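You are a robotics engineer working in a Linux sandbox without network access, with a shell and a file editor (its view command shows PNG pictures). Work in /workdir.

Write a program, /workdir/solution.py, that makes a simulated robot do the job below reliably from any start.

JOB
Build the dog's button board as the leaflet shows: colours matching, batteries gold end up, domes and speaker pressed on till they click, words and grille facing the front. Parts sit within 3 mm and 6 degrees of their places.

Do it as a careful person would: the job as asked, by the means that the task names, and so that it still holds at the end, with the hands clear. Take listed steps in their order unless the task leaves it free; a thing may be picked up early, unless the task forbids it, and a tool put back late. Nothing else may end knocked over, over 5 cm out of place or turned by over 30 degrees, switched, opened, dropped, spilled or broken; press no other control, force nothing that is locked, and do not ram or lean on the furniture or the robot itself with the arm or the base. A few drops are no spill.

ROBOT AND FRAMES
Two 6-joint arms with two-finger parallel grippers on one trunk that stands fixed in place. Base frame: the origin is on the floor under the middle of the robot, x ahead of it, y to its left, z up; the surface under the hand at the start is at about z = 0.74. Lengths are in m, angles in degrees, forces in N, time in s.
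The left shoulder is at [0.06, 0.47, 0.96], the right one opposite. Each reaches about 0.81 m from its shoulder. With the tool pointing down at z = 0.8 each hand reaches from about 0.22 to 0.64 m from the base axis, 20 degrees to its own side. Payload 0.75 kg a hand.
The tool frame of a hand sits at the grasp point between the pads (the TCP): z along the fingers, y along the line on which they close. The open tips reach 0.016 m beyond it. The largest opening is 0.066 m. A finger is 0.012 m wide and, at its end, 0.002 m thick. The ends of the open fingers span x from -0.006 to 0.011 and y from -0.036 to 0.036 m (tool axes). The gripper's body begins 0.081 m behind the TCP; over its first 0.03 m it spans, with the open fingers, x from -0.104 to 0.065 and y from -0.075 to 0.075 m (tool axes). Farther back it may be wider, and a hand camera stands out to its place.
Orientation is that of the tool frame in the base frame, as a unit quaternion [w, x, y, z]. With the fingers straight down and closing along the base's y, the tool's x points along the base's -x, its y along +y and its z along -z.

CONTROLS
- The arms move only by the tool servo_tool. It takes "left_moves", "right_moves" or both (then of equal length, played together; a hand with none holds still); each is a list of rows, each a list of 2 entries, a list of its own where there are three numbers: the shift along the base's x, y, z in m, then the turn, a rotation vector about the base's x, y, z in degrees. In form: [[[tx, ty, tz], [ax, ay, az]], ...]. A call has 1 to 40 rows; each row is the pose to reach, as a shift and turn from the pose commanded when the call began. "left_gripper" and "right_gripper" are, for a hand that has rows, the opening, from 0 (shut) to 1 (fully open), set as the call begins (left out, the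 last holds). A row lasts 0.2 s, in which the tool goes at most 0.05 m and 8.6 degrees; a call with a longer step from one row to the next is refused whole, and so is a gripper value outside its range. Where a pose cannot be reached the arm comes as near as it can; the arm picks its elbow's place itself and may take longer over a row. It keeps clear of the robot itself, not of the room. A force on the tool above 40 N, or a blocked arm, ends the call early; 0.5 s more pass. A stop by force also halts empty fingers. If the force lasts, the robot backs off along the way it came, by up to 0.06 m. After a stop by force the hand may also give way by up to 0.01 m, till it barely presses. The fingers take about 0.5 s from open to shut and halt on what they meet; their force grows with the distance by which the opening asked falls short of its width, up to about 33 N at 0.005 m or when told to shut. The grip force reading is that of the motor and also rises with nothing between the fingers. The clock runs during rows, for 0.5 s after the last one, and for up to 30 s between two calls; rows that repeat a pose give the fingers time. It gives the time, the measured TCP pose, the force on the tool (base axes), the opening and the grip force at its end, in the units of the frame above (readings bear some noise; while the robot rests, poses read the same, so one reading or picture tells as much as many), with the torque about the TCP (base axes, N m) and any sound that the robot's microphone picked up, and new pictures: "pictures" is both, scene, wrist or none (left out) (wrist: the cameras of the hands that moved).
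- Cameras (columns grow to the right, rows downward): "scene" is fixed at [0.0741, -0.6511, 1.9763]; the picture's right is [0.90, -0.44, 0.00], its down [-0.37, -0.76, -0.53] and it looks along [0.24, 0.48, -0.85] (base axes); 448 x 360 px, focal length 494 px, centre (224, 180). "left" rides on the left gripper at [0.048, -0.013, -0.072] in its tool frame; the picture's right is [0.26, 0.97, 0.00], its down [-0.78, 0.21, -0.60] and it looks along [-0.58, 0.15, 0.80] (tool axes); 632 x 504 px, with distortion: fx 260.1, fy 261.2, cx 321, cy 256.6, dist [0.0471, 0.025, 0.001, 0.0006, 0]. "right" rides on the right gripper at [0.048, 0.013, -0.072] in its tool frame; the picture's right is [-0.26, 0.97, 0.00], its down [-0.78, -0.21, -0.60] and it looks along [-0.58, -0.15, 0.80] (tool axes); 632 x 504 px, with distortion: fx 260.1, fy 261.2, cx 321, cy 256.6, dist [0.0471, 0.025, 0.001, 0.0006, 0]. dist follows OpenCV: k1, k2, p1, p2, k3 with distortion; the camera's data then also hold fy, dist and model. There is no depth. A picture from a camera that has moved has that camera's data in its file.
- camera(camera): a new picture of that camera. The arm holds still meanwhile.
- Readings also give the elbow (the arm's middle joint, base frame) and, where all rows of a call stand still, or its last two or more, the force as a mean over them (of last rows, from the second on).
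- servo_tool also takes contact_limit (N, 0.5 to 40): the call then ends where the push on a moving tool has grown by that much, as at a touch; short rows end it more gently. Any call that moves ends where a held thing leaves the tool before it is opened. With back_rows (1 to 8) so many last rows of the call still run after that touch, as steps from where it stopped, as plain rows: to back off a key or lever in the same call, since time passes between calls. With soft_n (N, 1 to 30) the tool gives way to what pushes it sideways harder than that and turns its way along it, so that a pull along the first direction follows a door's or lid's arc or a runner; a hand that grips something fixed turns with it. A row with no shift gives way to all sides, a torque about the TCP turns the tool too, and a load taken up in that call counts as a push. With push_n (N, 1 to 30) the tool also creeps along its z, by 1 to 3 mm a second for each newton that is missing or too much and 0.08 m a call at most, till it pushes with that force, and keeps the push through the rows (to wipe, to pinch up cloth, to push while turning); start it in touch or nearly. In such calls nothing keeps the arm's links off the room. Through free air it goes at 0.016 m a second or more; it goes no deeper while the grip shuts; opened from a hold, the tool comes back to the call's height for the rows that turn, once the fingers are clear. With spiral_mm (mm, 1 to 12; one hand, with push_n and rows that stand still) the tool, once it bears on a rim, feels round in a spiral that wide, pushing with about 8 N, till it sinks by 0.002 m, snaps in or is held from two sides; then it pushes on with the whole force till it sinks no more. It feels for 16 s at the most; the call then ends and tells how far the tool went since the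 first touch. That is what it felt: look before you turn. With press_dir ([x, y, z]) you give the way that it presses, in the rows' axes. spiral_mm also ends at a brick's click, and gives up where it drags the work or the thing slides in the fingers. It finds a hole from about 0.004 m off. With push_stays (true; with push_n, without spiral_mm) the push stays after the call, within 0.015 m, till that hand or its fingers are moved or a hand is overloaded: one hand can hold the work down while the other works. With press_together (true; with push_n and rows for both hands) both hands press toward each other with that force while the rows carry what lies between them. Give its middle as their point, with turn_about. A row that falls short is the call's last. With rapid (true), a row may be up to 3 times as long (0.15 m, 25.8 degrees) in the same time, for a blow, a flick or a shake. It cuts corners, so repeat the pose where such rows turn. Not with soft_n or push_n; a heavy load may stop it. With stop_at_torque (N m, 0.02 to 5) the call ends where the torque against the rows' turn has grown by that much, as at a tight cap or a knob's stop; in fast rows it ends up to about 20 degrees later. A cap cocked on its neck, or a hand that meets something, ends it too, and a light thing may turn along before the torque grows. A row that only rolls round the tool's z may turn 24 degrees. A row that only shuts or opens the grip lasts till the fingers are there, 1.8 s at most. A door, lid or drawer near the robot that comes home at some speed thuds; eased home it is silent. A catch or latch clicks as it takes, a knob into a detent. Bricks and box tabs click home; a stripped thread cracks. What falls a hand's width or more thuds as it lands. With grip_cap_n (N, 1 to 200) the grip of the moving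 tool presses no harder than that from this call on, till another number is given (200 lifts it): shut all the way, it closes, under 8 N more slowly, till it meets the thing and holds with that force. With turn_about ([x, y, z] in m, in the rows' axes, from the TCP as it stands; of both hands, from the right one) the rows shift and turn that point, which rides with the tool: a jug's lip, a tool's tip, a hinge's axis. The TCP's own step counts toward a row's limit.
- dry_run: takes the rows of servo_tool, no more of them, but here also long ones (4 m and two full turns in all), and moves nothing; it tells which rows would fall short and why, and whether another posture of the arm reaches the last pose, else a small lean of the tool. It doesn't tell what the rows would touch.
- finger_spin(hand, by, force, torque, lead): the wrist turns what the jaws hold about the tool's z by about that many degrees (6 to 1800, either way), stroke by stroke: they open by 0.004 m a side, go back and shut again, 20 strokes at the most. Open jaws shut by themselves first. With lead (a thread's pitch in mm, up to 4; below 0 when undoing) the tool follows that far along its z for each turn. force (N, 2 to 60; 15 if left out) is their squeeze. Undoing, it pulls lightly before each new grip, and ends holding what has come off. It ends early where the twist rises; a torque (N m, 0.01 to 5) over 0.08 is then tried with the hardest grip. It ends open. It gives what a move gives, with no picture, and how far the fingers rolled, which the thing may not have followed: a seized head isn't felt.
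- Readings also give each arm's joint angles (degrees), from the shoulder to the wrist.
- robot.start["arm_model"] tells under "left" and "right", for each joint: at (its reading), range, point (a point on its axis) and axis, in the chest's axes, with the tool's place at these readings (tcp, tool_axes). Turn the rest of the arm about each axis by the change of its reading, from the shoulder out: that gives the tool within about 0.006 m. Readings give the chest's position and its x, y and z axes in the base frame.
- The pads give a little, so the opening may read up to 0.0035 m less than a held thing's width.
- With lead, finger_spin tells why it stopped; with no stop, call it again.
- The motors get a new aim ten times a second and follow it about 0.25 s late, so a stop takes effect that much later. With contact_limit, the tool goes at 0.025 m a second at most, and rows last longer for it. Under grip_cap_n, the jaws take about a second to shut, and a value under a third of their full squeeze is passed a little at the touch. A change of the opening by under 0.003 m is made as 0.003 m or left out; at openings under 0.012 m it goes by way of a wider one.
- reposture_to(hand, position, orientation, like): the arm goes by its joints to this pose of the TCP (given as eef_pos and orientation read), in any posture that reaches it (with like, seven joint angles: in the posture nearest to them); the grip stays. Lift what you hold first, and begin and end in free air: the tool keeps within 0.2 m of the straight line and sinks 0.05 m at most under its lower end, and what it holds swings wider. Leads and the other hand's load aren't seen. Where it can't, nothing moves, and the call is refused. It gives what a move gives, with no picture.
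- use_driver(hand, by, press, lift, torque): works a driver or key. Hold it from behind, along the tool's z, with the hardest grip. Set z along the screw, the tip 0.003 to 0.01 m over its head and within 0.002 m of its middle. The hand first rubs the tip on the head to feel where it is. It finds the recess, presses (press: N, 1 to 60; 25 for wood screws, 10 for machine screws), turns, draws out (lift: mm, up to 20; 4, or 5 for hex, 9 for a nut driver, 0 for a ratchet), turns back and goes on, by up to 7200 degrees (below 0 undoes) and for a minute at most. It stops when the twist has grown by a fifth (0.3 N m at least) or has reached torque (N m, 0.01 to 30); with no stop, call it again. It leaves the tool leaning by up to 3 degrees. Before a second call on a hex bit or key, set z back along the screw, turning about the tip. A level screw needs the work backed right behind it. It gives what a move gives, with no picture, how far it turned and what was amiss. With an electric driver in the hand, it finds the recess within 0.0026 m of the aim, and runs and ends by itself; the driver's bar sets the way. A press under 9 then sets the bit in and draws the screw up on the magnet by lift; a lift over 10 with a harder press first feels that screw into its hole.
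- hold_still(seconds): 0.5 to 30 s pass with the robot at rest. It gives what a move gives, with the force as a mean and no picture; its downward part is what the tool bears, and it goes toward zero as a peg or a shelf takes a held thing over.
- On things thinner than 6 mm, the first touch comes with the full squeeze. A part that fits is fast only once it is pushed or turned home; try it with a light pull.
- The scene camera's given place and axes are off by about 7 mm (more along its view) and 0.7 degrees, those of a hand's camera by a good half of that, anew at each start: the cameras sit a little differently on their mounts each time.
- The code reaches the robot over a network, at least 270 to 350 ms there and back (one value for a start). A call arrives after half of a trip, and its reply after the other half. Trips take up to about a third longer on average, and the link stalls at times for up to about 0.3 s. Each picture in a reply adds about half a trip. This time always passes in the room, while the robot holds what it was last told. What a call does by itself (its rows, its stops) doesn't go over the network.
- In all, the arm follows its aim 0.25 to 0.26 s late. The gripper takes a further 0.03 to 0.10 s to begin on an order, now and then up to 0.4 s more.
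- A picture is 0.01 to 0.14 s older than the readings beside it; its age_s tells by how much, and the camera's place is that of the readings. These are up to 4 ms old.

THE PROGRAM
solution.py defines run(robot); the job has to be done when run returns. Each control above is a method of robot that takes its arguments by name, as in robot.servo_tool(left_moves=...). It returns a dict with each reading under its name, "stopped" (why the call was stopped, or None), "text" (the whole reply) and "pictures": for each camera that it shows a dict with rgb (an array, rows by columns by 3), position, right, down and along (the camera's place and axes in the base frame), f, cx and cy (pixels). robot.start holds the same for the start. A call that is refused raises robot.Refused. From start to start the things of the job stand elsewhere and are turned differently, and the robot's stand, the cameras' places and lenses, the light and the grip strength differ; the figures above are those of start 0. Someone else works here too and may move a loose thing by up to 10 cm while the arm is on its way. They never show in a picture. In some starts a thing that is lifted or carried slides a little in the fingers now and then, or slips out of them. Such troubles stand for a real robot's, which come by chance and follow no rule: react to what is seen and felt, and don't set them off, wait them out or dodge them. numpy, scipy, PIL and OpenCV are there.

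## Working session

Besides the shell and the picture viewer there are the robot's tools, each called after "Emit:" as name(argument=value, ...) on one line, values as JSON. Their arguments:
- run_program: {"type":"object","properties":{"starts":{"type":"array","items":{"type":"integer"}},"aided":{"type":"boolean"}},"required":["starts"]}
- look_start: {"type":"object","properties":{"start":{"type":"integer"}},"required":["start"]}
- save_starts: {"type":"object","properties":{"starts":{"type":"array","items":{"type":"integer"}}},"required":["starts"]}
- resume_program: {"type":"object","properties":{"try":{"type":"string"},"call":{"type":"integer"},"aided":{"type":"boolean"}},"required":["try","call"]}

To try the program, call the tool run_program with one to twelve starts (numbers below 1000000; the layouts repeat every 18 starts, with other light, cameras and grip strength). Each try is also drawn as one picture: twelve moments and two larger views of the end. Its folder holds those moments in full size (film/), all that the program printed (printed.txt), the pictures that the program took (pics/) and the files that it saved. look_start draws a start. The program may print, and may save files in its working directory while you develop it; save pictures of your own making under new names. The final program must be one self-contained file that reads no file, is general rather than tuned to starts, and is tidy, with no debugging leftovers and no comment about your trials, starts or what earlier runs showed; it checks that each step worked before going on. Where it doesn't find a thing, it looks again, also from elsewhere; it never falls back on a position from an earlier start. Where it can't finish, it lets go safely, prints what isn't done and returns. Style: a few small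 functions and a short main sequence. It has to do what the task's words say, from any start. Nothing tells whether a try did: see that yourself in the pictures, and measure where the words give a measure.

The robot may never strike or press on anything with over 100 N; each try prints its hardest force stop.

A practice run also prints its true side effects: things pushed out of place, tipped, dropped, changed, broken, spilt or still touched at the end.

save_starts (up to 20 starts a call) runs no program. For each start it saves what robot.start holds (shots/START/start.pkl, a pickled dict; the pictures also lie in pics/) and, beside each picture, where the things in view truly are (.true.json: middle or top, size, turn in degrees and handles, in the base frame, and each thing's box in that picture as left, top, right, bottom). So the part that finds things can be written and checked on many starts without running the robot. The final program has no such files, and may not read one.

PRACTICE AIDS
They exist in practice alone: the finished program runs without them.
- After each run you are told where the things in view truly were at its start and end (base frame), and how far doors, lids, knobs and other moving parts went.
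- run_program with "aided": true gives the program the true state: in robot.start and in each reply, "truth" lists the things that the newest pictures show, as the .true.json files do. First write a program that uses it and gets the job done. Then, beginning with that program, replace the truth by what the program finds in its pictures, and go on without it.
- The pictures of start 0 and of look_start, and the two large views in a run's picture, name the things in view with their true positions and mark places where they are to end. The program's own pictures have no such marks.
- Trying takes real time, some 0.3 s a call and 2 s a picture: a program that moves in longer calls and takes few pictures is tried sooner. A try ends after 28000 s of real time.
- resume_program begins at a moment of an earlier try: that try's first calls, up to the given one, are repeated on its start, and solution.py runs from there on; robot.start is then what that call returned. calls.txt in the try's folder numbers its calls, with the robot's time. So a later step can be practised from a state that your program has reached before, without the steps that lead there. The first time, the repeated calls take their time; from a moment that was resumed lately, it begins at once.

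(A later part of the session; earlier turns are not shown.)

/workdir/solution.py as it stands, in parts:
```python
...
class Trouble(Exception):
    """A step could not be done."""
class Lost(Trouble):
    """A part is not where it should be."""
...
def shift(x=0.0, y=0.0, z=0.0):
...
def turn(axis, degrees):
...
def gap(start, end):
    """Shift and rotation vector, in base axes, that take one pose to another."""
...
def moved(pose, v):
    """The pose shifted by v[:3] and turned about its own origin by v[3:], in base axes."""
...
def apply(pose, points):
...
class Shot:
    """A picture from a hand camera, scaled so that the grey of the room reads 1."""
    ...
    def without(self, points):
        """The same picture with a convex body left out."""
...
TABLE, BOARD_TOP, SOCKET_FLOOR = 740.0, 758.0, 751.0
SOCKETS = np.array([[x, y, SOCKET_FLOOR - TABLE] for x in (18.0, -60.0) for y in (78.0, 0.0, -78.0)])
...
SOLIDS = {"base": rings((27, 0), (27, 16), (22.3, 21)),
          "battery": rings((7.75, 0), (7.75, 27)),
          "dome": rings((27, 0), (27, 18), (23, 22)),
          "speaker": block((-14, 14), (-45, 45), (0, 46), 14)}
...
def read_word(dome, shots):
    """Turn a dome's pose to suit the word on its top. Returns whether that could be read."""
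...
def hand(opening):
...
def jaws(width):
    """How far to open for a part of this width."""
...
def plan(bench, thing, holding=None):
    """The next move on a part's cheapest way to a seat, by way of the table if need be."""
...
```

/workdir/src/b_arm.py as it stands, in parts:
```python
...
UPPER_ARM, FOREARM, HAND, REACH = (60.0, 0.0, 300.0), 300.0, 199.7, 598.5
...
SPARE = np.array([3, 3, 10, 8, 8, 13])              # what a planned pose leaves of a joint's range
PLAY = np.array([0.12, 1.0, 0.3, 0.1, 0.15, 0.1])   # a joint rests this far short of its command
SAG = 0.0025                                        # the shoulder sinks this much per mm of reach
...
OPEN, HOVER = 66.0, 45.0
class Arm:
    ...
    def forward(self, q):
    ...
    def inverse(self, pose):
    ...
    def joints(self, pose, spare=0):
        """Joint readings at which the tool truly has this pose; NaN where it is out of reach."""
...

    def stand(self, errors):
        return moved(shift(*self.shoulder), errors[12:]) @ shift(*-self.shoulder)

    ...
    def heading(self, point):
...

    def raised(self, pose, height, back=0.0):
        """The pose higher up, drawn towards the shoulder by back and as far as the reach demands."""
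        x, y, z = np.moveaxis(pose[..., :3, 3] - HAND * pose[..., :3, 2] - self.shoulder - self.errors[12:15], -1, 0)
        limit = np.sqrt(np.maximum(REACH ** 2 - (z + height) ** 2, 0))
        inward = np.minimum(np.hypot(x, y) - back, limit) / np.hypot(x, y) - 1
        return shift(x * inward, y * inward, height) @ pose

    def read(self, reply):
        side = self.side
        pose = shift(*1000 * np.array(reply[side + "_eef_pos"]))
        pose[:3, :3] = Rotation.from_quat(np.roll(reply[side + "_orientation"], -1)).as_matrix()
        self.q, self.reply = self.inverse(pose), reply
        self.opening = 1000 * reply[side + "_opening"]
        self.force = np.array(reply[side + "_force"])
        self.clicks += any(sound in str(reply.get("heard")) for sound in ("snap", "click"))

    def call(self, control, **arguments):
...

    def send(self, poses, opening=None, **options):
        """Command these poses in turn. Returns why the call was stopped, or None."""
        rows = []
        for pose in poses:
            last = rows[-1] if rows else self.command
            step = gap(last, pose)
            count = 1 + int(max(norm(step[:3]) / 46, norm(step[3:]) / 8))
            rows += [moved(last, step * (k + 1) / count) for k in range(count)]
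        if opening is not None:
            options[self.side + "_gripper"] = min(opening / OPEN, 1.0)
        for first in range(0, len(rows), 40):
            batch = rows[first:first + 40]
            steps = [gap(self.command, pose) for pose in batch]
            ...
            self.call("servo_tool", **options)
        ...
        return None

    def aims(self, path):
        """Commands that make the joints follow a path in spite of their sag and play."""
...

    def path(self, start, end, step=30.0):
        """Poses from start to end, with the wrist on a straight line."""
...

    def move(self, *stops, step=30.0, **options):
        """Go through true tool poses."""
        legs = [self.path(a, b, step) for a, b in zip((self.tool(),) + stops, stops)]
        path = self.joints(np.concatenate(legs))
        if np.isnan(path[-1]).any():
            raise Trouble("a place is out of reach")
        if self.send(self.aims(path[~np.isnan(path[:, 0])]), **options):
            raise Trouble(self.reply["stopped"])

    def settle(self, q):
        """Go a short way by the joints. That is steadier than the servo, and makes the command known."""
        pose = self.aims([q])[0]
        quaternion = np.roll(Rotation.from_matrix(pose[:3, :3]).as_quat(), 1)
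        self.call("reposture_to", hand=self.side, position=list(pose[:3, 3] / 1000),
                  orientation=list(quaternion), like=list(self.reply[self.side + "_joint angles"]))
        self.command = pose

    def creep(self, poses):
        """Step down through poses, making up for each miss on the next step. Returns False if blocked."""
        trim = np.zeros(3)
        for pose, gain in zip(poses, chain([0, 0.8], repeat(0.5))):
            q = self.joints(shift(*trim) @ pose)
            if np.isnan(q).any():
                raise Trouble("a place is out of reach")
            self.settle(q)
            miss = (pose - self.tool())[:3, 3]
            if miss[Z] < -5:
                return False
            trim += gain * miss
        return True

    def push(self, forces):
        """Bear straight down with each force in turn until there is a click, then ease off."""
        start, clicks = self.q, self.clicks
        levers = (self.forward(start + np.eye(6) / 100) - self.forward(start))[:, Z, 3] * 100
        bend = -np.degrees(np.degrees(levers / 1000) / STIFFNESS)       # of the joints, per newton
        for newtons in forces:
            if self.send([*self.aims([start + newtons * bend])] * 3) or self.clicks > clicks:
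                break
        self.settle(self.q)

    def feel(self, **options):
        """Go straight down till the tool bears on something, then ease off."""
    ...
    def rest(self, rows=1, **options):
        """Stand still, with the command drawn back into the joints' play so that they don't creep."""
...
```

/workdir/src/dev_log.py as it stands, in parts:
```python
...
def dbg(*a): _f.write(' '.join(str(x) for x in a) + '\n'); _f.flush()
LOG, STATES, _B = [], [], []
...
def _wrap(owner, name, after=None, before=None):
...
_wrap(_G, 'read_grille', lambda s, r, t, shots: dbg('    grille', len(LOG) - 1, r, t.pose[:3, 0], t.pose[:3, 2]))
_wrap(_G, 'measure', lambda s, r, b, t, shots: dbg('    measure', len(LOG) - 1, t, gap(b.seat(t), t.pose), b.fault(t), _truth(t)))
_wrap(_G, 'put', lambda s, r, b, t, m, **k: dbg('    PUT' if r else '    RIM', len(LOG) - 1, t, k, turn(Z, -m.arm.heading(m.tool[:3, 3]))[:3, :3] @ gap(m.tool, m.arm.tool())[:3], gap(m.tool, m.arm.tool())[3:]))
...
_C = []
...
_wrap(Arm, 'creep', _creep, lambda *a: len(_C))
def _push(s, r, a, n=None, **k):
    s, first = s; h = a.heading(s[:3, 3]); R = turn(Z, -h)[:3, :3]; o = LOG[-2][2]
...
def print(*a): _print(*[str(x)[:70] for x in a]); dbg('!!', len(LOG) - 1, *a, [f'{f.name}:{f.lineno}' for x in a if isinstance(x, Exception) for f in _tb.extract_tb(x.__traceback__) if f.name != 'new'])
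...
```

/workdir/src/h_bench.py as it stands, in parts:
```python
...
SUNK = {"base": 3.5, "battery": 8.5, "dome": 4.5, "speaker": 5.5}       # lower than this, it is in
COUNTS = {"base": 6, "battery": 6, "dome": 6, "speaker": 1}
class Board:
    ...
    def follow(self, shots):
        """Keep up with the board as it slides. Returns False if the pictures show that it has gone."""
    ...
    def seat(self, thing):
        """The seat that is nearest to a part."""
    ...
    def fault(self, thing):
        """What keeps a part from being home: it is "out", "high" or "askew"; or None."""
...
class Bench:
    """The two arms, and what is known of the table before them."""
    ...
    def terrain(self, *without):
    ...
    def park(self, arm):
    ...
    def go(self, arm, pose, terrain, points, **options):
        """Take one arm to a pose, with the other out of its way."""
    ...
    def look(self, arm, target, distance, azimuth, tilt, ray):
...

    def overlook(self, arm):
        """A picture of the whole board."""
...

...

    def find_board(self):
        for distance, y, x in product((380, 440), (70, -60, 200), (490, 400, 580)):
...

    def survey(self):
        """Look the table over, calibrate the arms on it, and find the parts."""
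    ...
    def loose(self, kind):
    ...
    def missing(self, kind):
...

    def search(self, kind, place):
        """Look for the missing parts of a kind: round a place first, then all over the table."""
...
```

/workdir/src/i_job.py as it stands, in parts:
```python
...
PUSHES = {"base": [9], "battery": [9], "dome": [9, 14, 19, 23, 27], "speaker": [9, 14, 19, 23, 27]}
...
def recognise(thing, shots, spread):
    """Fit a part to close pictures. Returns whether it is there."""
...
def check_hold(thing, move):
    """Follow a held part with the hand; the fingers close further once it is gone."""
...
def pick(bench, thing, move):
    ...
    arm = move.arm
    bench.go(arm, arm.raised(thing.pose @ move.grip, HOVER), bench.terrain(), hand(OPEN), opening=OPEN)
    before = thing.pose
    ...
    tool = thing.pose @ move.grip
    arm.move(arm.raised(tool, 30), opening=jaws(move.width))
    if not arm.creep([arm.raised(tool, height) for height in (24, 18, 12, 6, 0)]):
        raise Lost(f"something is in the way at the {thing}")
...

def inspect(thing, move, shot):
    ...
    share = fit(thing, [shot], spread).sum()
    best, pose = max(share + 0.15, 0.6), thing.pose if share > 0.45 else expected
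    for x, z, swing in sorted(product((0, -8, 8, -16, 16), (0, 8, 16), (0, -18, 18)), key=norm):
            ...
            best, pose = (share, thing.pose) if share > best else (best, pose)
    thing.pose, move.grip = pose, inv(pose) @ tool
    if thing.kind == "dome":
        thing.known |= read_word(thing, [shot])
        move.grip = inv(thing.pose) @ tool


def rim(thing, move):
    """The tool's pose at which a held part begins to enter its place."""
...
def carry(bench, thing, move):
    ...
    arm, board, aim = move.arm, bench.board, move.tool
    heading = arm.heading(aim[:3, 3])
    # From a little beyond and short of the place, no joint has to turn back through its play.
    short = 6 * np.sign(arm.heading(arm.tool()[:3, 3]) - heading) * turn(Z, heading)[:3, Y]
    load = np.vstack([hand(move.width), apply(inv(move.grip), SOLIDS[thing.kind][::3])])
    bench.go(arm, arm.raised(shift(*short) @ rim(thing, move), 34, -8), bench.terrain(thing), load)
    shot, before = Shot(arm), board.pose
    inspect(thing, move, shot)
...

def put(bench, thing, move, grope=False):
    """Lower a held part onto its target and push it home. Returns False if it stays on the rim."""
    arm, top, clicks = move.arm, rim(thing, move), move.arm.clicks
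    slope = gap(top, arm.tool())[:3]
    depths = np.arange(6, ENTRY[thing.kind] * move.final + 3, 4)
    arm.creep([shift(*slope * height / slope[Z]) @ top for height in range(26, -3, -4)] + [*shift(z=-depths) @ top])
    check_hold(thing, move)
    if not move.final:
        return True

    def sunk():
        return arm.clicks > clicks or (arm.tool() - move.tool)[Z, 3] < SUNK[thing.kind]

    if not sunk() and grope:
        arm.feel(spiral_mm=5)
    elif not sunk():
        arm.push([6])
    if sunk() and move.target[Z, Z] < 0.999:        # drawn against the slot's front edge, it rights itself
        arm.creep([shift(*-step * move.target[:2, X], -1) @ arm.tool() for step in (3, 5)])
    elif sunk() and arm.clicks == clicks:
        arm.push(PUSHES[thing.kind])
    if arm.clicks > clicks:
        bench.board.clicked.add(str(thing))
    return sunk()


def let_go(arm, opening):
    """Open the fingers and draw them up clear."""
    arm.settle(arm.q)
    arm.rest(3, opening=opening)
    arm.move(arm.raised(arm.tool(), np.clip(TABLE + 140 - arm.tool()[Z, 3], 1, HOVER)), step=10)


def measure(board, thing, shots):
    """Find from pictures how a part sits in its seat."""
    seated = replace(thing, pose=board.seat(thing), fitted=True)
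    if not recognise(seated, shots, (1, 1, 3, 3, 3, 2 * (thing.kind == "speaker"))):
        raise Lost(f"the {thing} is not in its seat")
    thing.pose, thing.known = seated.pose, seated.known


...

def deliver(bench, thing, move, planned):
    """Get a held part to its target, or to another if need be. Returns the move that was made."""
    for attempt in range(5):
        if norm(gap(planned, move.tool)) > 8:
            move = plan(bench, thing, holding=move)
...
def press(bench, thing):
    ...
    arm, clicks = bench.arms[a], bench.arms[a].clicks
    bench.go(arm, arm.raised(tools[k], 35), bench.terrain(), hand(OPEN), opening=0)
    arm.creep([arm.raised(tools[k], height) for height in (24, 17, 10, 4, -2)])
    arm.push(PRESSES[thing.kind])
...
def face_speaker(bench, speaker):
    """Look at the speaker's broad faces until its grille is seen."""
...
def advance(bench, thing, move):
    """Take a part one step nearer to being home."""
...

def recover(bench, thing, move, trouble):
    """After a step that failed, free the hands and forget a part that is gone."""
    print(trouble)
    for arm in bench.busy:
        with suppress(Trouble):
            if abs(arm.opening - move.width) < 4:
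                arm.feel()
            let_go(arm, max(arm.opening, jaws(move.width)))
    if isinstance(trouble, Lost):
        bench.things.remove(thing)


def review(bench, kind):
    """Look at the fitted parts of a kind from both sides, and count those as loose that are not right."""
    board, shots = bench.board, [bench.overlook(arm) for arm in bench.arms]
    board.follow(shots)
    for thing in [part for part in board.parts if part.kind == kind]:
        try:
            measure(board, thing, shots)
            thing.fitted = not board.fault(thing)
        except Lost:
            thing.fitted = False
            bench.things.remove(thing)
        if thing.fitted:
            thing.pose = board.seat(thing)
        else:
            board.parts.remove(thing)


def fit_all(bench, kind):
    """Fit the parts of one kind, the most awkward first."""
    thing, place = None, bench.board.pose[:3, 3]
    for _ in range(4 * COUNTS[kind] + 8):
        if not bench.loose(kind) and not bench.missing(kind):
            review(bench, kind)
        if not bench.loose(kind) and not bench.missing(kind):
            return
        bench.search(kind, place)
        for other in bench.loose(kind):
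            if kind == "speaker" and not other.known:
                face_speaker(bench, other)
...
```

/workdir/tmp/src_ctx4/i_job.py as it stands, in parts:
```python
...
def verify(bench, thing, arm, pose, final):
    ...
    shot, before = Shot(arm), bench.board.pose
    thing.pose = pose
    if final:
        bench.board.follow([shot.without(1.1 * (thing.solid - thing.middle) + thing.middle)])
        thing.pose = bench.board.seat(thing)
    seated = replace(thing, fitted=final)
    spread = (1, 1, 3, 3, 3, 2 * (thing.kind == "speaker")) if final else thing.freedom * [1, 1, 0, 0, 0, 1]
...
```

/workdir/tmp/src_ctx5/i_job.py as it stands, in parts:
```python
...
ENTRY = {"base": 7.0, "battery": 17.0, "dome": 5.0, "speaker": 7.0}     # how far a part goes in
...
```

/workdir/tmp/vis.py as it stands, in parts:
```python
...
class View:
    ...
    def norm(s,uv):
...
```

```bash
cd /workdir && cp -r src tmp/src_ctx6 && grep -n -A8 "review" runs/020_start0/dbg.txt | grep -v "fit " | head -70; grep -c . runs/020_start0/dbg.txt; tail -3 runs/020_start0/calls.txt; cat tmp/t8.py; cat tmp/off.py
```

```text
108:  review 283 base
111-    measure 288 blue base [-0.5  0.   1.2 -0.5  0.  -0. ] None true [529. -82. 761.] [163.0] board [513.  -4. 749.] [-91.0]
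113-    measure 288 purple base [ 0.3 -0.3  1.2 -0.9  0.2  0. ] None true [451. -80. 761.] [-109.0] board [513.  -4. 749.] [-91.0]
115-    measure 288 yellow base [-0.7 -0.3  1.2 -0.6  1.1  0. ] None true [531.  -4. 761.] [13.0] board [513.  -4. 749.] [-91.0]
--
201:  review 494 battery
204-    measure 500 gold battery [ 1.1  0.7 -0.9  0.1 -0.1 -0. ] None true [455.  76. 768.] [-23.0] board [513.  -3. 749.] [-91.0]
206-    measure 500 gold battery [ 2.8  0.6  0.1  0.4 -4.5 -0. ] None true [453.  -1. 768.] [-112.0] board [513.  -3. 749.] [-91.0]
208-    measure 500 gold battery [ 0.4  0.5 -1.4  1.3 -1.1  0. ] None true [531.  74. 768.] [-7.0] board [513.  -3. 749.] [-91.0]
--
217:  review 508 battery
220-    measure 514 gold battery [ 1.3  1.2 -0.7  1.7 -0.9 -0. ] None true [455.  76. 768.] [-23.0] board [513.  -3. 749.] [-91.0]
222-    measure 514 gold battery [ 3.  -0.5 -0.5 -1.8 -4.6 -0. ] None true [453.  -1. 768.] [-112.0] board [513.  -3. 749.] [-91.0]
224-    measure 514 gold battery [ 0.7  0.3 -0.9  1.5 -2.7 -0. ] None true [531.  74. 768.] [-7.0] board [513.  -3. 749.] [-91.0]
--
233:  review 522 battery
236-    measure 528 gold battery [ 0.9  0.   0.9 -0.3 -0.8  0. ] None true [455.  76. 768.] [-23.0] board [513.  -3. 749.] [-91.0]
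238-    measure 528 gold battery [ 2.4  0.   1.  -1.  -4.3 -0. ] None true [453.  -1. 768.] [-112.0] board [513.  -3. 749.] [-91.0]
240-    measure 528 gold battery [ 0.2 -0.5  0.  -0.1 -2.3 -0. ] None true [531.  74. 768.] [-7.0] board [513.  -3. 749.] [-91.0]
--
249:  review 536 battery
252-    measure 542 gold battery [ 1.8  0.2 -0.  -0.4 -2.1  0. ] None true [455.  76. 768.] [-23.0] board [513.  -3. 749.] [-91.0]
254-    measure 542 gold battery [ 1.3 -0.2  0.  -1.4 -0.7 -0. ] None true [453.  -1. 768.] [-112.0] board [513.  -3. 749.] [-91.0]
256-    measure 542 gold battery [ 0.1 -0.  -0.4  0.5 -1.3  0. ] None true [531.  74. 768.] [-7.0] board [513.  -3. 749.] [-91.0]
--
265:  review 550 battery
268-    measure 556 gold battery [ 1.2  0.5  0.1  0.3 -0.9  0. ] None true [455.  76. 768.] [-23.0] board [513.  -3. 749.] [-91.0]
270-    measure 556 gold battery [ 1.6 -0.1  0.8 -1.1 -2.1  0. ] None true [453.  -1. 768.] [-112.0] board [513.  -3. 749.] [-91.0]
272-    measure 556 gold battery [ 0.3 -0.  -0.4  0.4 -1.8  0. ] None true [531.  74. 768.] [-7.0] board [513.  -3. 749.] [-91.0]
--
281:  review 564 battery
284-    measure 570 gold battery [ 1.1  0.1  1.1  0.1 -1.2 -0. ] None true [455.  76. 768.] [-23.0] board [513.  -3. 749.] [-91.0]
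286-    measure 570 gold battery [ 2.1  0.1  1.1 -0.9 -3.3  0. ] None true [453.  -1. 768.] [-112.0] board [513.  -3. 749.] [-91.0]
288-    measure 570 gold battery [-0.1 -0.2 -0.3  0.1 -1.3  0. ] None true [531.  74. 768.] [-7.0] board [513.  -3. 749.] [-91.0]
--
297:  review 578 battery
300-    measure 584 gold battery [ 1.1  0.4 -0.3  0.2 -0.7  0. ] None true [455.  76. 768.] [-23.0] board [513.  -3. 749.] [-91.0]
302-    measure 584 gold battery [ 2.5 -0.   0.3 -0.8 -4.   0. ] None true [453.  -1. 768.] [-112.0] board [513.  -3. 749.] [-91.0]
304-    measure 584 gold battery [ 0.3  0.2 -0.8  1.2 -2.  -0. ] None true [531.  74. 768.] [-7.0] board [513.  -3. 749.] [-91.0]
--
444:  review 828 dome
447-    word True -1.0
448-    measure 834 red dome [-0.1  0.6  0.6 -1.  -0.3 -1. ] None true [531.  74. 778.] [-92.0] board [512.  -4. 749.] [-91.0]
450-    word True 0.0
451-    measure 834 green dome [ 0.2 -0.2  0.5 -3.2  1.4 -0. ] None true [453.  75. 778.] [-91.0] board [512.  -4. 749.] [-91.0]
--
508:  review 935 speaker
511-    measure 941 white speaker [ 0.7  0.1 -1.7 -0.1  0.5 -0.1] None 
512:  review 941 dome
515-    word True -1.5
516-    measure 947 red dome [ 0.   0.6  0.6 -1.3 -0.4 -1.5] None true [531.  75. 778.] [-92.0] board [512.  -4. 749.] [-91.0]
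518-    word True 0.0
519-    measure 947 green dome [ 0.1 -0.1  0.5 -2.7  1.6  0. ] None true [453.  75. 778.] [-91.0] board [512.  -4. 749.] [-91.0]
531
946 1661.8 s servo_tool
947 1663.4 s servo_tool
948 1667.7 s servo_tool
exec(open('tmp/t6.py').read().split("if __name__")[0])
def insp(t,s):
    a=s.arm;a.q=s.q;a.opening=99;m=Move(a,inv(t.pose)@a.tool(),0,None,False,0);log=[]
    global fit
    old=fit
    def f(*x): r=old(*x);log.append(int(100*r.sum()));return r
    fit=f;p=t.pose;inspect(t,m,s);fit=old
    g=gap(inv(a.tool())@p,inv(m.grip));return log,g
ims=[];G=[]
for run in sys.argv[2:]:
    last=None
    for t,s in inhand(run,sys.argv[1]):
        log,g=insp(t,s);ims.append(overlay(s,[t])[0:330,140:460])
        if sys.argv[1]=='speaker' or len(log)>1 or abs(g).max()>2.5: print(run,s.k,log[:1],len(log),max(log),g)
        if last and s.k-last[0]<5: G.append(g-last[1])
        last=s.k,g
G=np.array(G);print(len(G),'pair rms',np.sqrt((G**2).mean(0)).round(2).tolist(),'median',np.median(abs(G),0).round(2).tolist())
sheet(ims[:12],4)
import sys,pickle,glob,time
exec(''.join(open(f).read() for f in sorted(glob.glob('src/[a-i]_*.py'))))
np.set_printoptions(precision=1,suppress=True,linewidth=200)
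class Fake: pass
Arm.rest=lambda *a,**k:None
def readlog(run):
    LOG,extra=pickle.load(open(glob.glob(f'runs/{run}/log.pkl')[0],'rb'));return LOG,extra
def shot_at(LOG,arms,k):
    n,kw,o=LOG[k];o=dict(o);o['pictures']={c:{**p,'rgb':p['rgb'] if p['rgb'].ndim==3 else cv2.imdecode(p['rgb'],1)} for c,p in o['pictures'].items()}
    a=[a for a in arms if a.side+'_moves' in kw][0];a.read(o);s=Shot(a);s.k=k;s.truth=o.get('truth');s.opening=a.opening;return s
def load(run):
    LOG,extra=readlog(run)
    r=Fake();r.start=LOG[0][2];arms=[Arm(r,s) for s in('left','right')]
    return LOG,extra,arms,[shot_at(LOG,arms,k) for k in range(1,len(LOG)) if LOG[k][2].get('pictures')]
def bench_at(run,k):
    LOG,extra=readlog(run);st=[s for s in extra['states'] if s['k']<=k][-1]
    b=Bench.__new__(Bench);b.arms=[Arm.__new__(Arm) for a in st['arms']]
    for a,d in zip(b.arms,st['arms']): a.__dict__=d
    b.things=[Thing(**{k:v for k,v in t.items() if k!='clicked'}) for t in st['things']];b.board=Board(st['board'],st['sockets']);b.leaflet=st['leaflet'];b.heights=extra['heights'];b.bare=extra['bare']
    b.board.parts=sorted([t for t in b.things if t.fitted],key=lambda t:list(SOLIDS).index(t.kind));b.busy=set();b.failed=[];b.board.clicked=st.get('clicked',set())
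    return LOG,b
def commands(LOG,arms):
    cmd={'left':None,'right':None}
    for k,(n,kw,o) in enumerate(LOG[1:],1):
        if n=='reposture_to':
            P=shift(*1000*np.array(kw['position']));P[:3,:3]=Rotation.from_quat(np.roll(kw['orientation'],-1)).as_matrix();cmd[kw['hand']]=P
        for a in arms:
            if a.side+'_moves' in kw or kw.get('hand')==a.side:
                if n=='servo_tool':
                    if o['stopped'] or 'push_n' in kw: cmd[a.side]=None
                    if cmd[a.side] is not None:
                        r=kw[a.side+'_moves'][-1];cmd[a.side]=moved(cmd[a.side],np.r_[np.array(r[0])*1000,r[1]])
                q0=a.q;a.read(o);yield k,n,kw,o,a,cmd[a.side],q0
def show(s,scale=110): return np.clip(s.rgb*scale,0,255).astype(np.uint8)[:,:,::-1].copy()
def dots(im,px,col,f=1):
    for u in np.reshape(px,(-1,2)): cv2.circle(im,tuple(((u+.5)*f*16-8).astype(int)),12,col,-1,cv2.LINE_AA,4)
def sheet(ims,cols,name='tmp/a.png',f=1):
    h=max(i.shape[0] for i in ims);w=max(i.shape[1] for i in ims);o=np.zeros(((len(ims)+cols-1)//cols*h,cols*w,3),np.uint8)
    for k,i in enumerate(ims): o[k//cols*h:k//cols*h+i.shape[0],k%cols*w:k%cols*w+i.shape[1]]=i
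    cv2.imwrite(name,cv2.resize(o,None,fx=f,fy=f,interpolation=cv2.INTER_AREA) if f!=1 else o)
def cached(n):
    A,S,board,sockets,T=pickle.load(open(f'tmp/S{n}.pkl','rb'))
    arms=[Arm.__new__(Arm) for a in A];shots=[Shot.__new__(Shot) for s in S]
    for a,d in zip(arms,A): a.__dict__=d
    for s,d in zip(shots,S): s.__dict__=d;s.arm=arms[s.arm];s.patches={};s.rgb=s.rgb.astype(np.float32)
    return arms,shots,board,sockets,T
def crop(s,P,r,f=3,scale=110):
    u=s.project(np.array(P,float));M=np.array([[f,0,f*(r-u[0])],[0,f,f*(r-u[1])]],float)
    return cv2.warpAffine(show(s,scale),M,(int(2*r*f),int(2*r*f)),flags=cv2.INTER_CUBIC),(lambda px:(px-u+r)*f)
def dot(im,px,col):
    for u in np.reshape(px,(-1,2)): cv2.circle(im,tuple((u*16).astype(int)),14,col,-1,cv2.LINE_AA,4)
```

```bash
cd /workdir && grep -h -E "##|!!|RIM|RECARRY|REPLAN|measure" runs/020_start2/dbg.txt | cut -c1-200 | head -150
```

```text
## 74 blue base out left (752,374) az-30 t45 J3 49 -> (506,14) az-61 t45 J3 78 FINAL 4.2 lean 0.0 cpu 51
    measure 108 blue base [-0.7  0.5  1.8 -0.4 -0.2  0. ] None true [514.   8. 761.] [30.0] board [498.  86. 749.] [-92.0]
## 108 purple base out left (388,404) az-10 t5 J3 128 -> (429,11) az-51 t5 J3 50 FINAL 1.7 lean 0.0 cpu 52
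    RIM 126 purple base {'grope': False} [-3.1  3.6 18. ] [ 1.7  1.5 -0.1]
    measure 148 purple base [-0.4 -0.   1.2 -0.8  0.  -0. ] None true [435.  10. 761.] [153.0] board [498.  86. 749.] [-92.0]
## 148 red base out left (583,271) az-20 t5 J3 64 -> (510,166) az-41 t5 J3 71 FINAL 1.7 lean 0.0 cpu 53
    measure 179 red base [-0.6 -0.1  1.3  1.   0.1 -0. ] None true [518. 163. 761.] [-109.0] board [498.  86. 749.] [-92.0]
## 179 yellow base out left (398,284) az-30 t5 J3 116 -> (509,88) az-41 t5 J3 50 FINAL 1.7 lean 0.0 cpu 54
    RIM 197 yellow base {'grope': False} [-5.2  2.3 18.6] [2.1 2.4 0. ]
    measure 219 yellow base [-1.3  0.3  1.2 -0.4  0.9  0. ] None true [515.  86. 761.] [123.0] board [498.  86. 749.] [-92.0]
## 219 orange base out left (588,358) az-20 t0 J3 66 -> (431,89) az-51 t0 J3 68 FINAL 1.7 lean 0.0 cpu 55
    measure 250 orange base [-1.2  0.5  2.1  1.   1.5  0. ] None true [437.  88. 761.] [101.0] board [498.  86. 749.] [-92.0]
## 250 green base out left (486,265) az-30 t0 J3 89 -> (433,167) az-41 t0 J3 86 FINAL 1.7 lean 0.0 cpu 56
    measure 281 green base [-0.5  0.   1.9  1.   0.6 -0. ] None true [440. 166. 761.] [-95.0] board [498.  86. 749.] [-92.0]
    measure 286 blue base [-0.  -0.4 -1.   0.6  2.  -0. ] None true [513.   8. 761.] [30.0] board [498.  86. 749.] [-92.0]
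    measure 286 purple base [ 0.2 -0.4  0.1 -0.9  0.4 -0. ] None true [436.  10. 761.] [154.0] board [498.  86. 749.] [-92.0]
    measure 286 red base [ 0.5  0.1 -1.2 -0.3  1.8  0. ] None true [518. 164. 761.] [-108.0] board [498.  86. 749.] [-92.0]
    measure 286 yellow base [-0.2 -0.4 -0.4 -1.9  1.1 -0. ] None true [515.  86. 761.] [123.0] board [498.  86. 749.] [-92.0]
    measure 286 orange base [-0.4 -0.2  0.6 -1.5  0.5  0. ] None true [437.  88. 761.] [101.0] board [498.  86. 749.] [-92.0]
    measure 286 green base [ 0.3  0.5  0.7  1.9 -1.6 -0. ] None true [440. 166. 761.] [-95.0] board [498.  86. 749.] [-92.0]
## 286 gold battery out right (314,-238) az0 t10 J3 128 -> (428,13) az49 t10 J3 49 FINAL 2.1 lean 0.0 cpu 58
    measure 320 gold battery [ 0.5 -0.3  0.3 -0.1 -0.5  0. ] None true [435.   9. 768.] [-96.0] board [498.  86. 749.] [-92.0]
## 320 gold battery out right (369,-198) az20 t25 J3 124 -> (503,8) az49 t25 J3 52 FINAL 2.5 lean 0.0 cpu 60
    RIM 339 gold battery {'grope': False} [-4.8 -2.1 19.1] [-2.2  2.  -0.1]
    measure 362 gold battery [-0.  -0.2  0.1  0.2 -0.3  0. ] None true [513.   7. 768.] [27.0] board [498.  86. 749.] [-92.0]
## 362 gold battery out left (308,314) az-40 t0 J3 133 -> (433,166) az-41 t0 J3 86 FINAL 1.7 lean 0.0 cpu 62
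    measure 397 gold battery [ 0.  -0.8  1.6  0.5 -0.2 -0. ] None true [440. 165. 768.] [89.0] board [498.  86. 749.] [-92.0]
## 397 gold battery out left (306,144) az-60 t0 J3 106 -> (431,88) az-51 t0 J3 68 FINAL 1.7 lean 0.0 cpu 63
    measure 431 gold battery [ 0.4 -0.4  1.2 -1.5 -2.   0. ] None true [437.  88. 768.] [-175.0] board [498.  86. 749.] [-92.0]
## 431 gold battery out left (297,77) az-60 t0 J3 93 -> (510,165) az-41 t0 J3 63 FINAL 1.7 lean 0.0 cpu 64
    measure 465 gold battery [ 0.4  0.2  0.8  0.1 -1.3 -0. ] None true [517. 163. 768.] [-115.0] board [498.  86. 749.] [-92.0]
## 465 gold battery out left (549,432) az-10 t5 J3 89 -> (508,88) az-41 t5 J3 50 FINAL 1.7 lean 0.0 cpu 64
    RIM 483 gold battery {'grope': False} [-5.6  1.9 29.2] [ 1.5  2.1 -0. ]
    RIM 490 gold battery {'grope': False} [-4.3  3.9 24.6] [ 1.6  2.4 -0.1]
    RIM 497 gold battery {'grope': True} [16.1 10.8 17.5] [-1.2 -2.3  0.4]
    RIM 504 gold battery {'grope': True} [17.1 12.5 16.3] [-1.9 -2.4  0.2]
    measure 527 gold battery [ 1.  -0.2  0.2 -0.6  0.5  0. ] None true [516.  86. 768.] [73.0] board [498.  86. 749.] [-92.0]
    measure 532 gold battery [ 0.7  0.4 -0.5  1.6 -0.2 -0. ] None true [435.  10. 768.] [-96.0] board [498.  86. 749.] [-92.0]
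    measure 532 gold battery [ 1.7 -0.7 -1.   0.7 -2.   0. ] None true [513.   7. 768.] [27.0] board [498.  86. 749.] [-92.0]
    measure 532 gold battery [ 0.7 -0.3 -0.4 -0.1 -0.7  0. ] None true [440. 165. 768.] [89.0] board [498.  86. 749.] [-92.0]
    measure 532 gold battery [ 1.5 -0.5 -1.3 -1.5 -2.6 -0. ] None true [437.  88. 768.] [-175.0] board [498.  86. 749.] [-92.0]
    measure 532 gold battery [ 1.7  0.8 -1.6 -0.1 -0.9  0. ] None true [517. 163. 768.] [-115.0] board [498.  86. 749.] [-92.0]
    measure 532 gold battery [ 2.3  0.4 -2.2 -0.1  1.6 -0. ] None true [516.  86. 768.] [73.0] board [498.  86. 749.] [-92.0]
## 532 green dome out right (532,-189) az32 t-5 J3 53 -> (355,-218) az-40 t-5 J3 111 stage 10.0 lean 0.0 cpu 69
## 558 green dome out right (344,-215) az0 t50 J3 133 -> (426,161) az59 t50 J3 46 FINAL 5.1 lean 0.0 cpu 71
    measure 592 green dome [ 0.4 -0.2 -0.6  0.4 -0.2 -0. ] None 
## 592 yellow dome out right (614,-196) az36 t15 J3 52 -> (518,-157) az60 t15 J3 77 stage 8.6 lean 0.0 cpu 73
## 618 yellow dome out right (516,-161) az60 t40 J3 98 -> (501,81) az49 t40 J3 46 FINAL 3.6 lean 0.0 cpu 75
    measure 651 yellow dome [ 0.9 -0.6 -0.2 -0.8 -1.5 -1.5] None true [514.  82. 778.] [-92.0] board [496.  84. 749.] [-91.0]
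## 651 orange dome out right (499,-92) az40 t30 J3 86 -> (425,84) az49 t30 J3 54 FINAL 2.5 lean 0.0 cpu 77
    measure 684 orange dome [-0.6 -1.4  0.5  0.5 -0.9 -1.5] None 
## 684 blue dome out right (420,-97) az50 t25 J3 100 -> (502,6) az39 t25 J3 53 FINAL 2.3 lean 0.0 cpu 78
    measure 717 blue dome [-1.3 -0.8 -0.1 -0.2 -0.4 -0. ] None true [510.   4. 778.] [-91.0] board [495.  82. 749.] [-91.0]
## 717 red dome out right (429,-178) az120 t-5 J3 89 -> (418,-77) az60 t-5 J3 61 stage 7.4 lean 0.0 cpu 80
## 743 red dome out left (415,-77) az-80 t25 J3 47 -> (504,166) az-41 t25 J3 94 FINAL 2.4 lean 0.0 cpu 80
    measure 778 red dome [-0.7  0.6  0.3 -0.8 -0.3 -1. ] None true [514. 161. 778.] [-92.0] board [495.  83. 749.] [-91.0]
## 778 purple dome out right (588,-94) az26 t25 J3 53 -> (423,7) az49 t25 J3 75 FINAL 2.3 lean 0.0 cpu 81
    measure 812 purple dome [ 0.2  0.2  0.1  0.  -0.2 -0. ] None 
    measure 818 green dome [-0.2  0.1  1.6 -0.2  0.6 -0. ] None true [437. 162. 778.] [-91.0] board [495.  83. 749.] [-91.0]
    measure 818 yellow dome [ 0.8 -0.2  1.8 -0.4  0.9 -0. ] None true [513.  82. 778.] [-92.0] board [495.  83. 749.] [-91.0]
    measure 818 orange dome [ 0.5 -0.3  1.2  0.6 -0.8 -2. ] None 
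    measure 818 blue dome [ 0.4 -0.6 -0.6  0.   0.5  1.5] None true [510.   4. 778.] [-91.0] board [495.  83. 749.] [-91.0]
    measure 818 red dome [-0.3  1.1 -0.4 -1.7  0.2 -1.5] None true [514. 161. 778.] [-92.0] board [495.  83. 749.] [-91.0]
    measure 818 purple dome [ 0.3 -0.4  0.1  0.2 -0.5 -0. ] None 
## 826 white speaker out right (340,-115) az119 t40 J3 103 -> (369,-146) az-160 t-50 J3 127 stage 11.5 lean 90.0 cpu 86
## 854 white speaker out right (383,-155) az-69 t-40 J3 104 -> (439,-108) az130 t50 J3 65 stage 10.2 lean 0.0 cpu 88
!! 880 the white speaker is not where it was put ['fit_all:1480', 'advance:1421', 'transfer:1370', 'verify:1337']
## 895 white speaker out left (418,-83) az-49 t30 J3 56 -> (565,88) az-91 t30 J3 45 FINAL 3.5 lean 0.0 cpu 90
    measure 929 white speaker [ 0.3 -0.2 -0.8  0.4 -0.5  0.8] None 
    measure 934 white speaker [ 1.7  0.6 -2.5 -0.5 -0.1 -0.3] None 
    measure 940 green dome [-0.3  0.   1.7 -0.5  0.3  0. ] None true [436. 163. 778.] [-91.0] board [494.  83. 749.] [-91.0]
    measure 940 yellow dome [ 0.5 -0.3  1.5 -0.9  1.  -1.5] None true [513.  83. 778.] [-92.0] board [494.  83. 749.] [-91.0]
    measure 940 orange dome [ 0.2 -0.5  1.5 -0.8  0.2 -2.5] None 
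    measure 940 blue dome [ 0.3 -0.6 -0.8 -0.8  0.3  0. ] None true [510.   4. 778.] [-90.0] board [494.  83. 749.] [-91.0]
    measure 940 red dome [-0.4  1.3 -0.7 -1.5  1.1 -1. ] None true [513. 161. 778.] [-92.0] board [494.  83. 749.] [-91.0]
    measure 940 purple dome [ 0.3 -0.6 -0.2 -0.3 -0.3  0. ] None 
```

```bash
cd /workdir && python3 - <<'EOF'
import re
def sub(path, old, new):
    s=open(path).read(); assert s.count(old)==1,(path,old[:50],s.count(old)); open(path,'w').write(s.replace(old,new))
def between(path, a, b, new):
    s=open(path).read(); i=s.index(a); j=s.index(b,i) if b else len(s); open(path,'w').write(s[:i]+new+s[j:])
B='src/b_arm.py'
sub(B,'''    def stand(self, errors):''','''    def reach(self, pose):
        q = self.joints(pose)
        if np.isnan(q).any():
            raise Trouble("a place is out of reach")
        return q

    def stand(self, errors):''')
between(B,'    def raised(','    def read(','''    def wrist(self, pose):
        """The wrist's x, y and z from the shoulder."""
        return np.moveaxis(pose[..., :3, 3] - HAND * pose[..., :3, 2] - self.shoulder - self.errors[12:15], -1, 0)

    def raised(self, pose, height, back=0.0):
        """The pose higher up, drawn towards the shoulder by back and as far as the reach demands."""
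        x, y, z = self.wrist(pose)
        reach = np.maximum(norm([x, y, z], axis=0), REACH)
        limit = np.sqrt(np.maximum(reach ** 2 - (z + height) ** 2, 0))
        inward = np.minimum(np.hypot(x, y) - back, limit) / np.hypot(x, y) - 1
        return shift(x * inward, y * inward, height) @ pose

    def over(self, pose, height):
        """The pose higher up, on a slope along which neither shoulder nor elbow has to turn back."""
        (x, y, z), forearm = self.wrist(pose), np.radians(self.inverse(pose)[1:3].sum())
        slope = np.clip(0.6 * z / np.hypot(x, y) + 0.4 / np.tan(forearm), -0.2, 0.2)
        return self.raised(pose, height, slope * max(height, 0))

''')
between(B,'    def aims(','    def path(','''    def aim(self, q, last=None):
        """The command that brings the joints to q, coming from last, in spite of their sag and play."""
        if last is not None:
            self.leads = np.clip(self.leads + (q - last) / 0.15, -1, 1)
        sag = SAG * norm(self.forward(q)[:2, 3] - self.shoulder[:2]) * np.eye(6)[1]
        return self.forward(q + PLAY * self.leads - sag)

''')
between(B,'    def move(','    def push(','''    def move(self, *stops, step=30.0, **options):
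        """Go through true tool poses."""
        self.reach(stops[-1])
        path = self.joints(np.concatenate([self.path(a, b, step) for a, b in zip((self.tool(),) + stops, stops)]))
        path = path[~np.isnan(path[:, 0])]
        if self.send(map(self.aim, path, [self.q, *path]), **options):
            raise Trouble(self.reply["stopped"])

    def step(self, command):
        """Go a short way by the joints. That is steadier than the servo, and makes the command known."""
        quaternion = np.roll(Rotation.from_matrix(command[:3, :3]).as_quat(), 1)
        self.call("reposture_to", hand=self.side, position=list(command[:3, 3] / 1000),
                  orientation=list(quaternion), like=list(self.reply[self.side + "_joint angles"]))
        self.command = command

    def relax(self):
        """Stop pressing on anything."""
        self.step(self.aim(self.q))

    def creep(self, poses):
        for pose in poses:
            self.step(self.aim(self.reach(pose), self.q))

    def descend(self, goal, depth=0.0):
        """Step down the slope to a pose, then straight on by depth. Returns False if blocked.

        The wrist, which has little play, makes up for the sideways miss of each step.
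        """
        self.leads = np.clip((self.reach(goal) - self.reach(self.over(goal, 4))) / 0.06, -1, 1)
        level = (self.tool() - goal)[Z, 3]
        height, trim = min(level - 2, 30), np.zeros(3)
        for gain in chain([0.5, 0.7], repeat(0.45)):
            height -= np.clip(level + depth, 2.5, 4)
            wrist = self.over(goal, height) @ shift(z=-HAND)
            swing = np.degrees(np.cross([0, 0, 1], trim) / (HAND * goal[Z, Z]))
            self.step(self.aim(self.reach(moved(wrist, np.r_[0, 0, 0, swing]) @ shift(z=HAND))))
            level = (self.tool() - goal)[Z, 3]
            if level < 1 - depth or level > height + 7:
                return level < 1 - depth
            trim += gain * (level > 0) * (self.over(goal, level) - self.tool())[:3, 3]

''')
sub(B,'''self.send([*self.aims([start + newtons * bend])] * 3) or self.clicks > clicks:
                break
        self.settle(self.q)''','''self.send([self.aim(start + newtons * bend, self.q)] * 3) or self.clicks > clicks:
                break
        self.relax()''')
sub(B,'''**options)
        self.settle(self.q)''','''**options)
        self.relax()''')
H='src/h_bench.py'
sub(H,'arm.settle(arm.q)','arm.relax()')
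between(H,'    def overlook(','    def find_board(','''    def looks(self, views):
        """The pictures of those views that an arm can get to."""
        shots = []
        for view in views:
            with suppress(Trouble):
                shots.append(self.look(*view))
        return shots

    def overlook(self, *arms):
        """Pictures of the whole board."""
        middle = apply(self.board.pose, SOCKETS).mean(0)
        return self.looks((arm, middle, 270, arm.heading(middle) / 2, 12, 10) for arm in arms)

    def tour(self, views):
        """Pictures from both hands of the places round the board."""
        return self.looks((arm, (self.board.pose @ shift(x, side * y))[:3, 3], distance, side * azimuth, tilt, ray)
                          for arm, side in zip(self.arms, (1, -1)) for x, y, distance, azimuth, tilt, ray in views)

    def circle(self, target, distance):
        """Pictures of a place from four sides."""
        arm = min(self.arms, key=lambda arm: norm(arm.shoulder - target))
        return self.looks((arm, target, distance, arm.heading(target) + swing, tilt, ray)
                          for swing, tilt, ray in ((0, 15, 10), (50, 0, 28), (0, -15, 10), (-50, 0, 28)))

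''')
sub(H,'''    def search(self''','''    def due(self, kind):
        """How many parts of a kind are still to be fitted."""
        return len(self.loose(kind)) + self.missing(kind)

    def search(self''')
I='src/i_job.py'
sub(I,'arm.raised(thing.pose @ move.grip, HOVER), bench','arm.over(thing.pose @ move.grip, HOVER), bench')
sub(I,'''    arm.move(arm.raised(tool, 30), opening=jaws(move.width))
    if not arm.creep([arm.raised(tool, height) for height in (24, 18, 12, 6, 0)]):''','''    arm.move(arm.over(tool, 30), opening=jaws(move.width))
    if not arm.descend(tool):''')
sub(I,'max(share + 0.15, 0.6)','max(share + 0.15, 0.75)')
sub(I,'''    thing.pose, move.grip = pose, inv(pose) @ tool
    if thing.kind == "dome":
        thing.known |= read_word(thing, [shot])
        move.grip = inv(thing.pose) @ tool
''','''    thing.pose = pose
    if thing.kind == "dome":
        thing.known |= read_word(thing, [shot])
    move.grip = inv(thing.pose) @ tool
''')
between(I,'    heading = arm.heading(aim','    shot, before =','''    load = np.vstack([hand(move.width), apply(inv(move.grip), SOLIDS[thing.kind][::3])])
    bench.go(arm, arm.over(rim(thing, move), 34), bench.terrain(thing), load)
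''')
between(I,'def put(','def deliver(','''def put(bench, thing, move, grope=False):
    """Lower a held part onto its target and push it home. Returns False if it stays on the rim."""
    arm, clicks = move.arm, move.arm.clicks

    def sunk():
        return arm.clicks > clicks or (arm.tool() - move.tool)[Z, 3] < SUNK[thing.kind]

    arm.descend(rim(thing, move), ENTRY[thing.kind] if move.final else 2.5)
    check_hold(thing, move)
    if not move.final:
        return sunk()
    if not sunk() and grope:
        arm.feel(spiral_mm=5)
    elif not sunk():
        arm.push([6])
    if sunk() and move.target[Z, Z] < 0.999:        # drawn against the slot's front edge, it rights itself
        arm.creep([shift(*-step * move.target[:2, X], -1) @ arm.tool() for step in (3, 5)])
    elif sunk() and arm.clicks == clicks:
        arm.push(PUSHES[thing.kind])
    if arm.clicks > clicks:
        bench.board.clicked.add(str(thing))
    return sunk()


def let_go(arm, opening):
    """Open the fingers and draw them up clear."""
    arm.relax()
    arm.rest(3, opening=opening)
    arm.move(arm.raised(arm.tool(), np.clip(TABLE + 140 - arm.tool()[Z, 3], 1, HOVER)), step=10)


def measure(board, thing, shots):
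    """Find from pictures how a part sits in its seat. Returns whether it is there."""
    board.follow([shot.without(1.1 * (thing.solid - thing.middle) + thing.middle) for shot in shots])
    seated = replace(thing, pose=board.seat(thing), fitted=True)
    found = recognise(seated, shots, (1, 1, 3, 3, 3, 2 * (thing.kind == "speaker")))
    if found:
        thing.pose, thing.known = seated.pose, seated.known
    return found


def examine(bench, thing, shots):
    """Measure how a part sits, and look closer if it seems to be out of its seat."""
    if not measure(bench.board, thing, shots) or bench.board.fault(thing) == "out":
        if not measure(bench.board, thing, bench.circle(thing.middle, 170)):
            raise Lost(f"the {thing} is not in its seat")


def verify(bench, thing, arm, final=True):
    """Check with pictures where a part is that was just let go."""
    arm.rest(2, opening=OPEN)
    shots = [Shot(arm)]
    if final:
        examine(bench, thing, shots + bench.overlook(arm))
    elif not recognise(thing, shots, thing.freedom * [1, 1, 0, 0, 0, 1]):
        raise Lost(f"the {thing} is not where it was put")


''')
sub(I,'''        if norm(gap(planned, move.tool)) > 8:''','''        if norm(gap(planned, move.tool)) > 8 or np.isnan(move.arm.joints(move.tool, SPARE / 3)).any():''')
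sub(I,'''    bench.go(arm, arm.raised(tools[k], 35), bench.terrain(), hand(OPEN), opening=0)
    arm.creep([arm.raised(tools[k], height) for height in (24, 17, 10, 4, -2)])''','''    bench.go(arm, arm.over(tools[k], 34), bench.terrain(), hand(OPEN), opening=0)
    arm.descend(tools[k], 2.5)''')
between(I,'def recover(',None,'''def recover(bench, thing, move, trouble):
    """After a step that failed, free the hands, and forget a part that is gone."""
    print(trouble)
    for arm in bench.busy:
        with suppress(Trouble):
            if abs(arm.opening - move.width) < 4:
                arm.feel()
            let_go(arm, max(arm.opening, jaws(move.width)))
    if isinstance(trouble, Lost):
        bench.things.remove(thing)
    else:
        bench.board.follow(bench.overlook(move.arm))


def options(bench, kind):
    """The next move for each loose part of a kind that can be got on with."""
    for thing in bench.loose(kind):
        if kind == "speaker" and not thing.known:
            face_speaker(bench, thing)
    moves = {thing: plan(bench, thing) for thing in bench.loose(kind)}
    return {thing: move for thing, move in moves.items()
            if move.cost < np.inf or bench.board.fault(thing) in ("high", None)}


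def fit_all(bench, kind):
    """Fit the parts of one kind, the most awkward first."""
    thing, place, tries = None, bench.board.pose[:3, 3], 4 * COUNTS[kind] + 10
    while bench.due(kind):
        if tries <= 0:
            raise Trouble(f"not every {kind} could be fitted")
        bench.search(kind, place)
        moves = options(bench, kind)
        tries -= 1 if moves else 9
        if not moves:       # they may have been seen wrongly
            bench.things = [other for other in bench.things if other not in bench.loose(kind)]
            continue
        thing = thing if thing in moves else max(moves, key=lambda other: moves[other].cost)
        move, tool = moves[thing], thing.pose @ moves[thing].grip
        try:
            advance(bench, thing, move)
        except Trouble as trouble:
            recover(bench, thing, move, trouble)
            bench.failed.append((move.arm, tool))
            place = np.r_[thing.middle[:2], TABLE]


def review(bench, kind):
    """Look at the fitted parts of a kind from both sides, and count those as loose that are not right."""
    board, shots = bench.board, bench.overlook(*bench.arms)
    for thing in [part for part in board.parts if part.kind == kind]:
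        try:
            examine(bench, thing, shots)
            thing.fitted = not board.fault(thing)
        except Lost:
            thing.fitted = False
            bench.things.remove(thing)
        if thing.fitted:
            thing.pose = board.seat(thing)
        else:
            board.parts.remove(thing)


def run(robot):
    bench = Bench(robot)
    try:
        bench.survey()
        for kind in ("base", "battery", "dome", "speaker", "dome"):
            fit_all(bench, kind)
            review(bench, kind)
            fit_all(bench, kind)
    except Trouble as trouble:
        print(f"Stopped, as {trouble}. Not fitted:", {kind: bench.due(kind) for kind in COUNTS})
    for arm in list(bench.busy):
        with suppress(Trouble):
            bench.park(arm)
''')
D='src/dev_log.py'
between(D,'_C = []','def _push(','''_C = []
def _descend(s, r, a, goal, depth=0):
    R = turn(Z, -a.heading(goal[:3, 3]))[:3, :3]
    def e(t): h = (t - goal)[2, 3]; return np.r_[(R @ (t - a.over(goal, h))[:3, 3])[:2], h]
    dbg('    descend', len(LOG) - 1, r, 'J3', a.q[2].round(), *[e(t) for t in _C[s:]], 'rot', gap(goal, a.tool())[3:], 'Fz', a.force[2], 'open', round(a.opening, 1))
_wrap(Arm, 'step', lambda s, r, a, q: _C.append(a.tool()))
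_wrap(Arm, 'descend', _descend, lambda *a: len(_C))
''')
sub(D,"gap(b.seat(t), t.pose), b.fault(t)","r, gap(b.seat(t), t.pose), b.fault(t)")
EOF
./build.sh dev_log && grep -n "settle\|aims" solution.py; python3 -m pyflakes solution.py 2>/dev/null | head; python3 tmp/t8.py speaker 020_start0 020_start2 018_start7 018_start10 017_start1 2>&1 | tail -30
```

```text
020_start0 853 [95] 1 95 [-1.3 -0.6  1.5 -0.8  0.3 -0.1]
020_start0 855 [89] 1 89 [-0.6 -0.   0.5 -0.1 -0.4  0. ]
020_start0 881 [97] 1 97 [-0.2  0.6  1.2 -0.1 -0.3  0.4]
020_start0 884 [91] 1 91 [ 1.   0.4  0.7 -0.5 -1.   0.2]
020_start2 837 [39] 2 100 [-2.4  0.6  2.1  0.3 -0.5  0.1]
020_start2 839 [0] 2 100 [-4.4  0.2  1.8  0.9 -0.5  0.2]
020_start2 865 [36] 13 91 [-16.9  -1.   14.1   1.7  -3.    0.2]
020_start2 867 [0] 27 89 [-14.9  -0.1  14.5   1.5  -2.4   0.6]
020_start2 907 [75] 1 75 [-1.8 -0.2  1.   0.3  0.2  0. ]
020_start2 909 [79] 1 79 [-2.2 -0.6  1.2  0.3 -1.1  0.3]
018_start7 941 [91] 1 91 [-0.7  0.3  1.1  0.3  0.1 -0.6]
018_start7 943 [96] 1 96 [-0.3  0.6  0.8 -0.2 -0.1 -0.4]
018_start10 753 [82] 1 82 [-0.7  0.4  0.8 -0.3  0.3  0.6]
018_start10 755 [87] 1 87 [-0.3  0.4 -0.2 -0.4 -0.5  0.2]
017_start1 732 [87] 1 87 [-1.2 -0.6  0.7  0.5  0.4  0.9]
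017_start1 734 [93] 1 93 [-0.6 -0.2  0.6  0.4  0.6  1. ]
8 pair rms [1.18, 0.47, 0.57, 0.41, 0.68, 0.23] median [0.69, 0.39, 0.35, 0.3, 0.62, 0.16]
```

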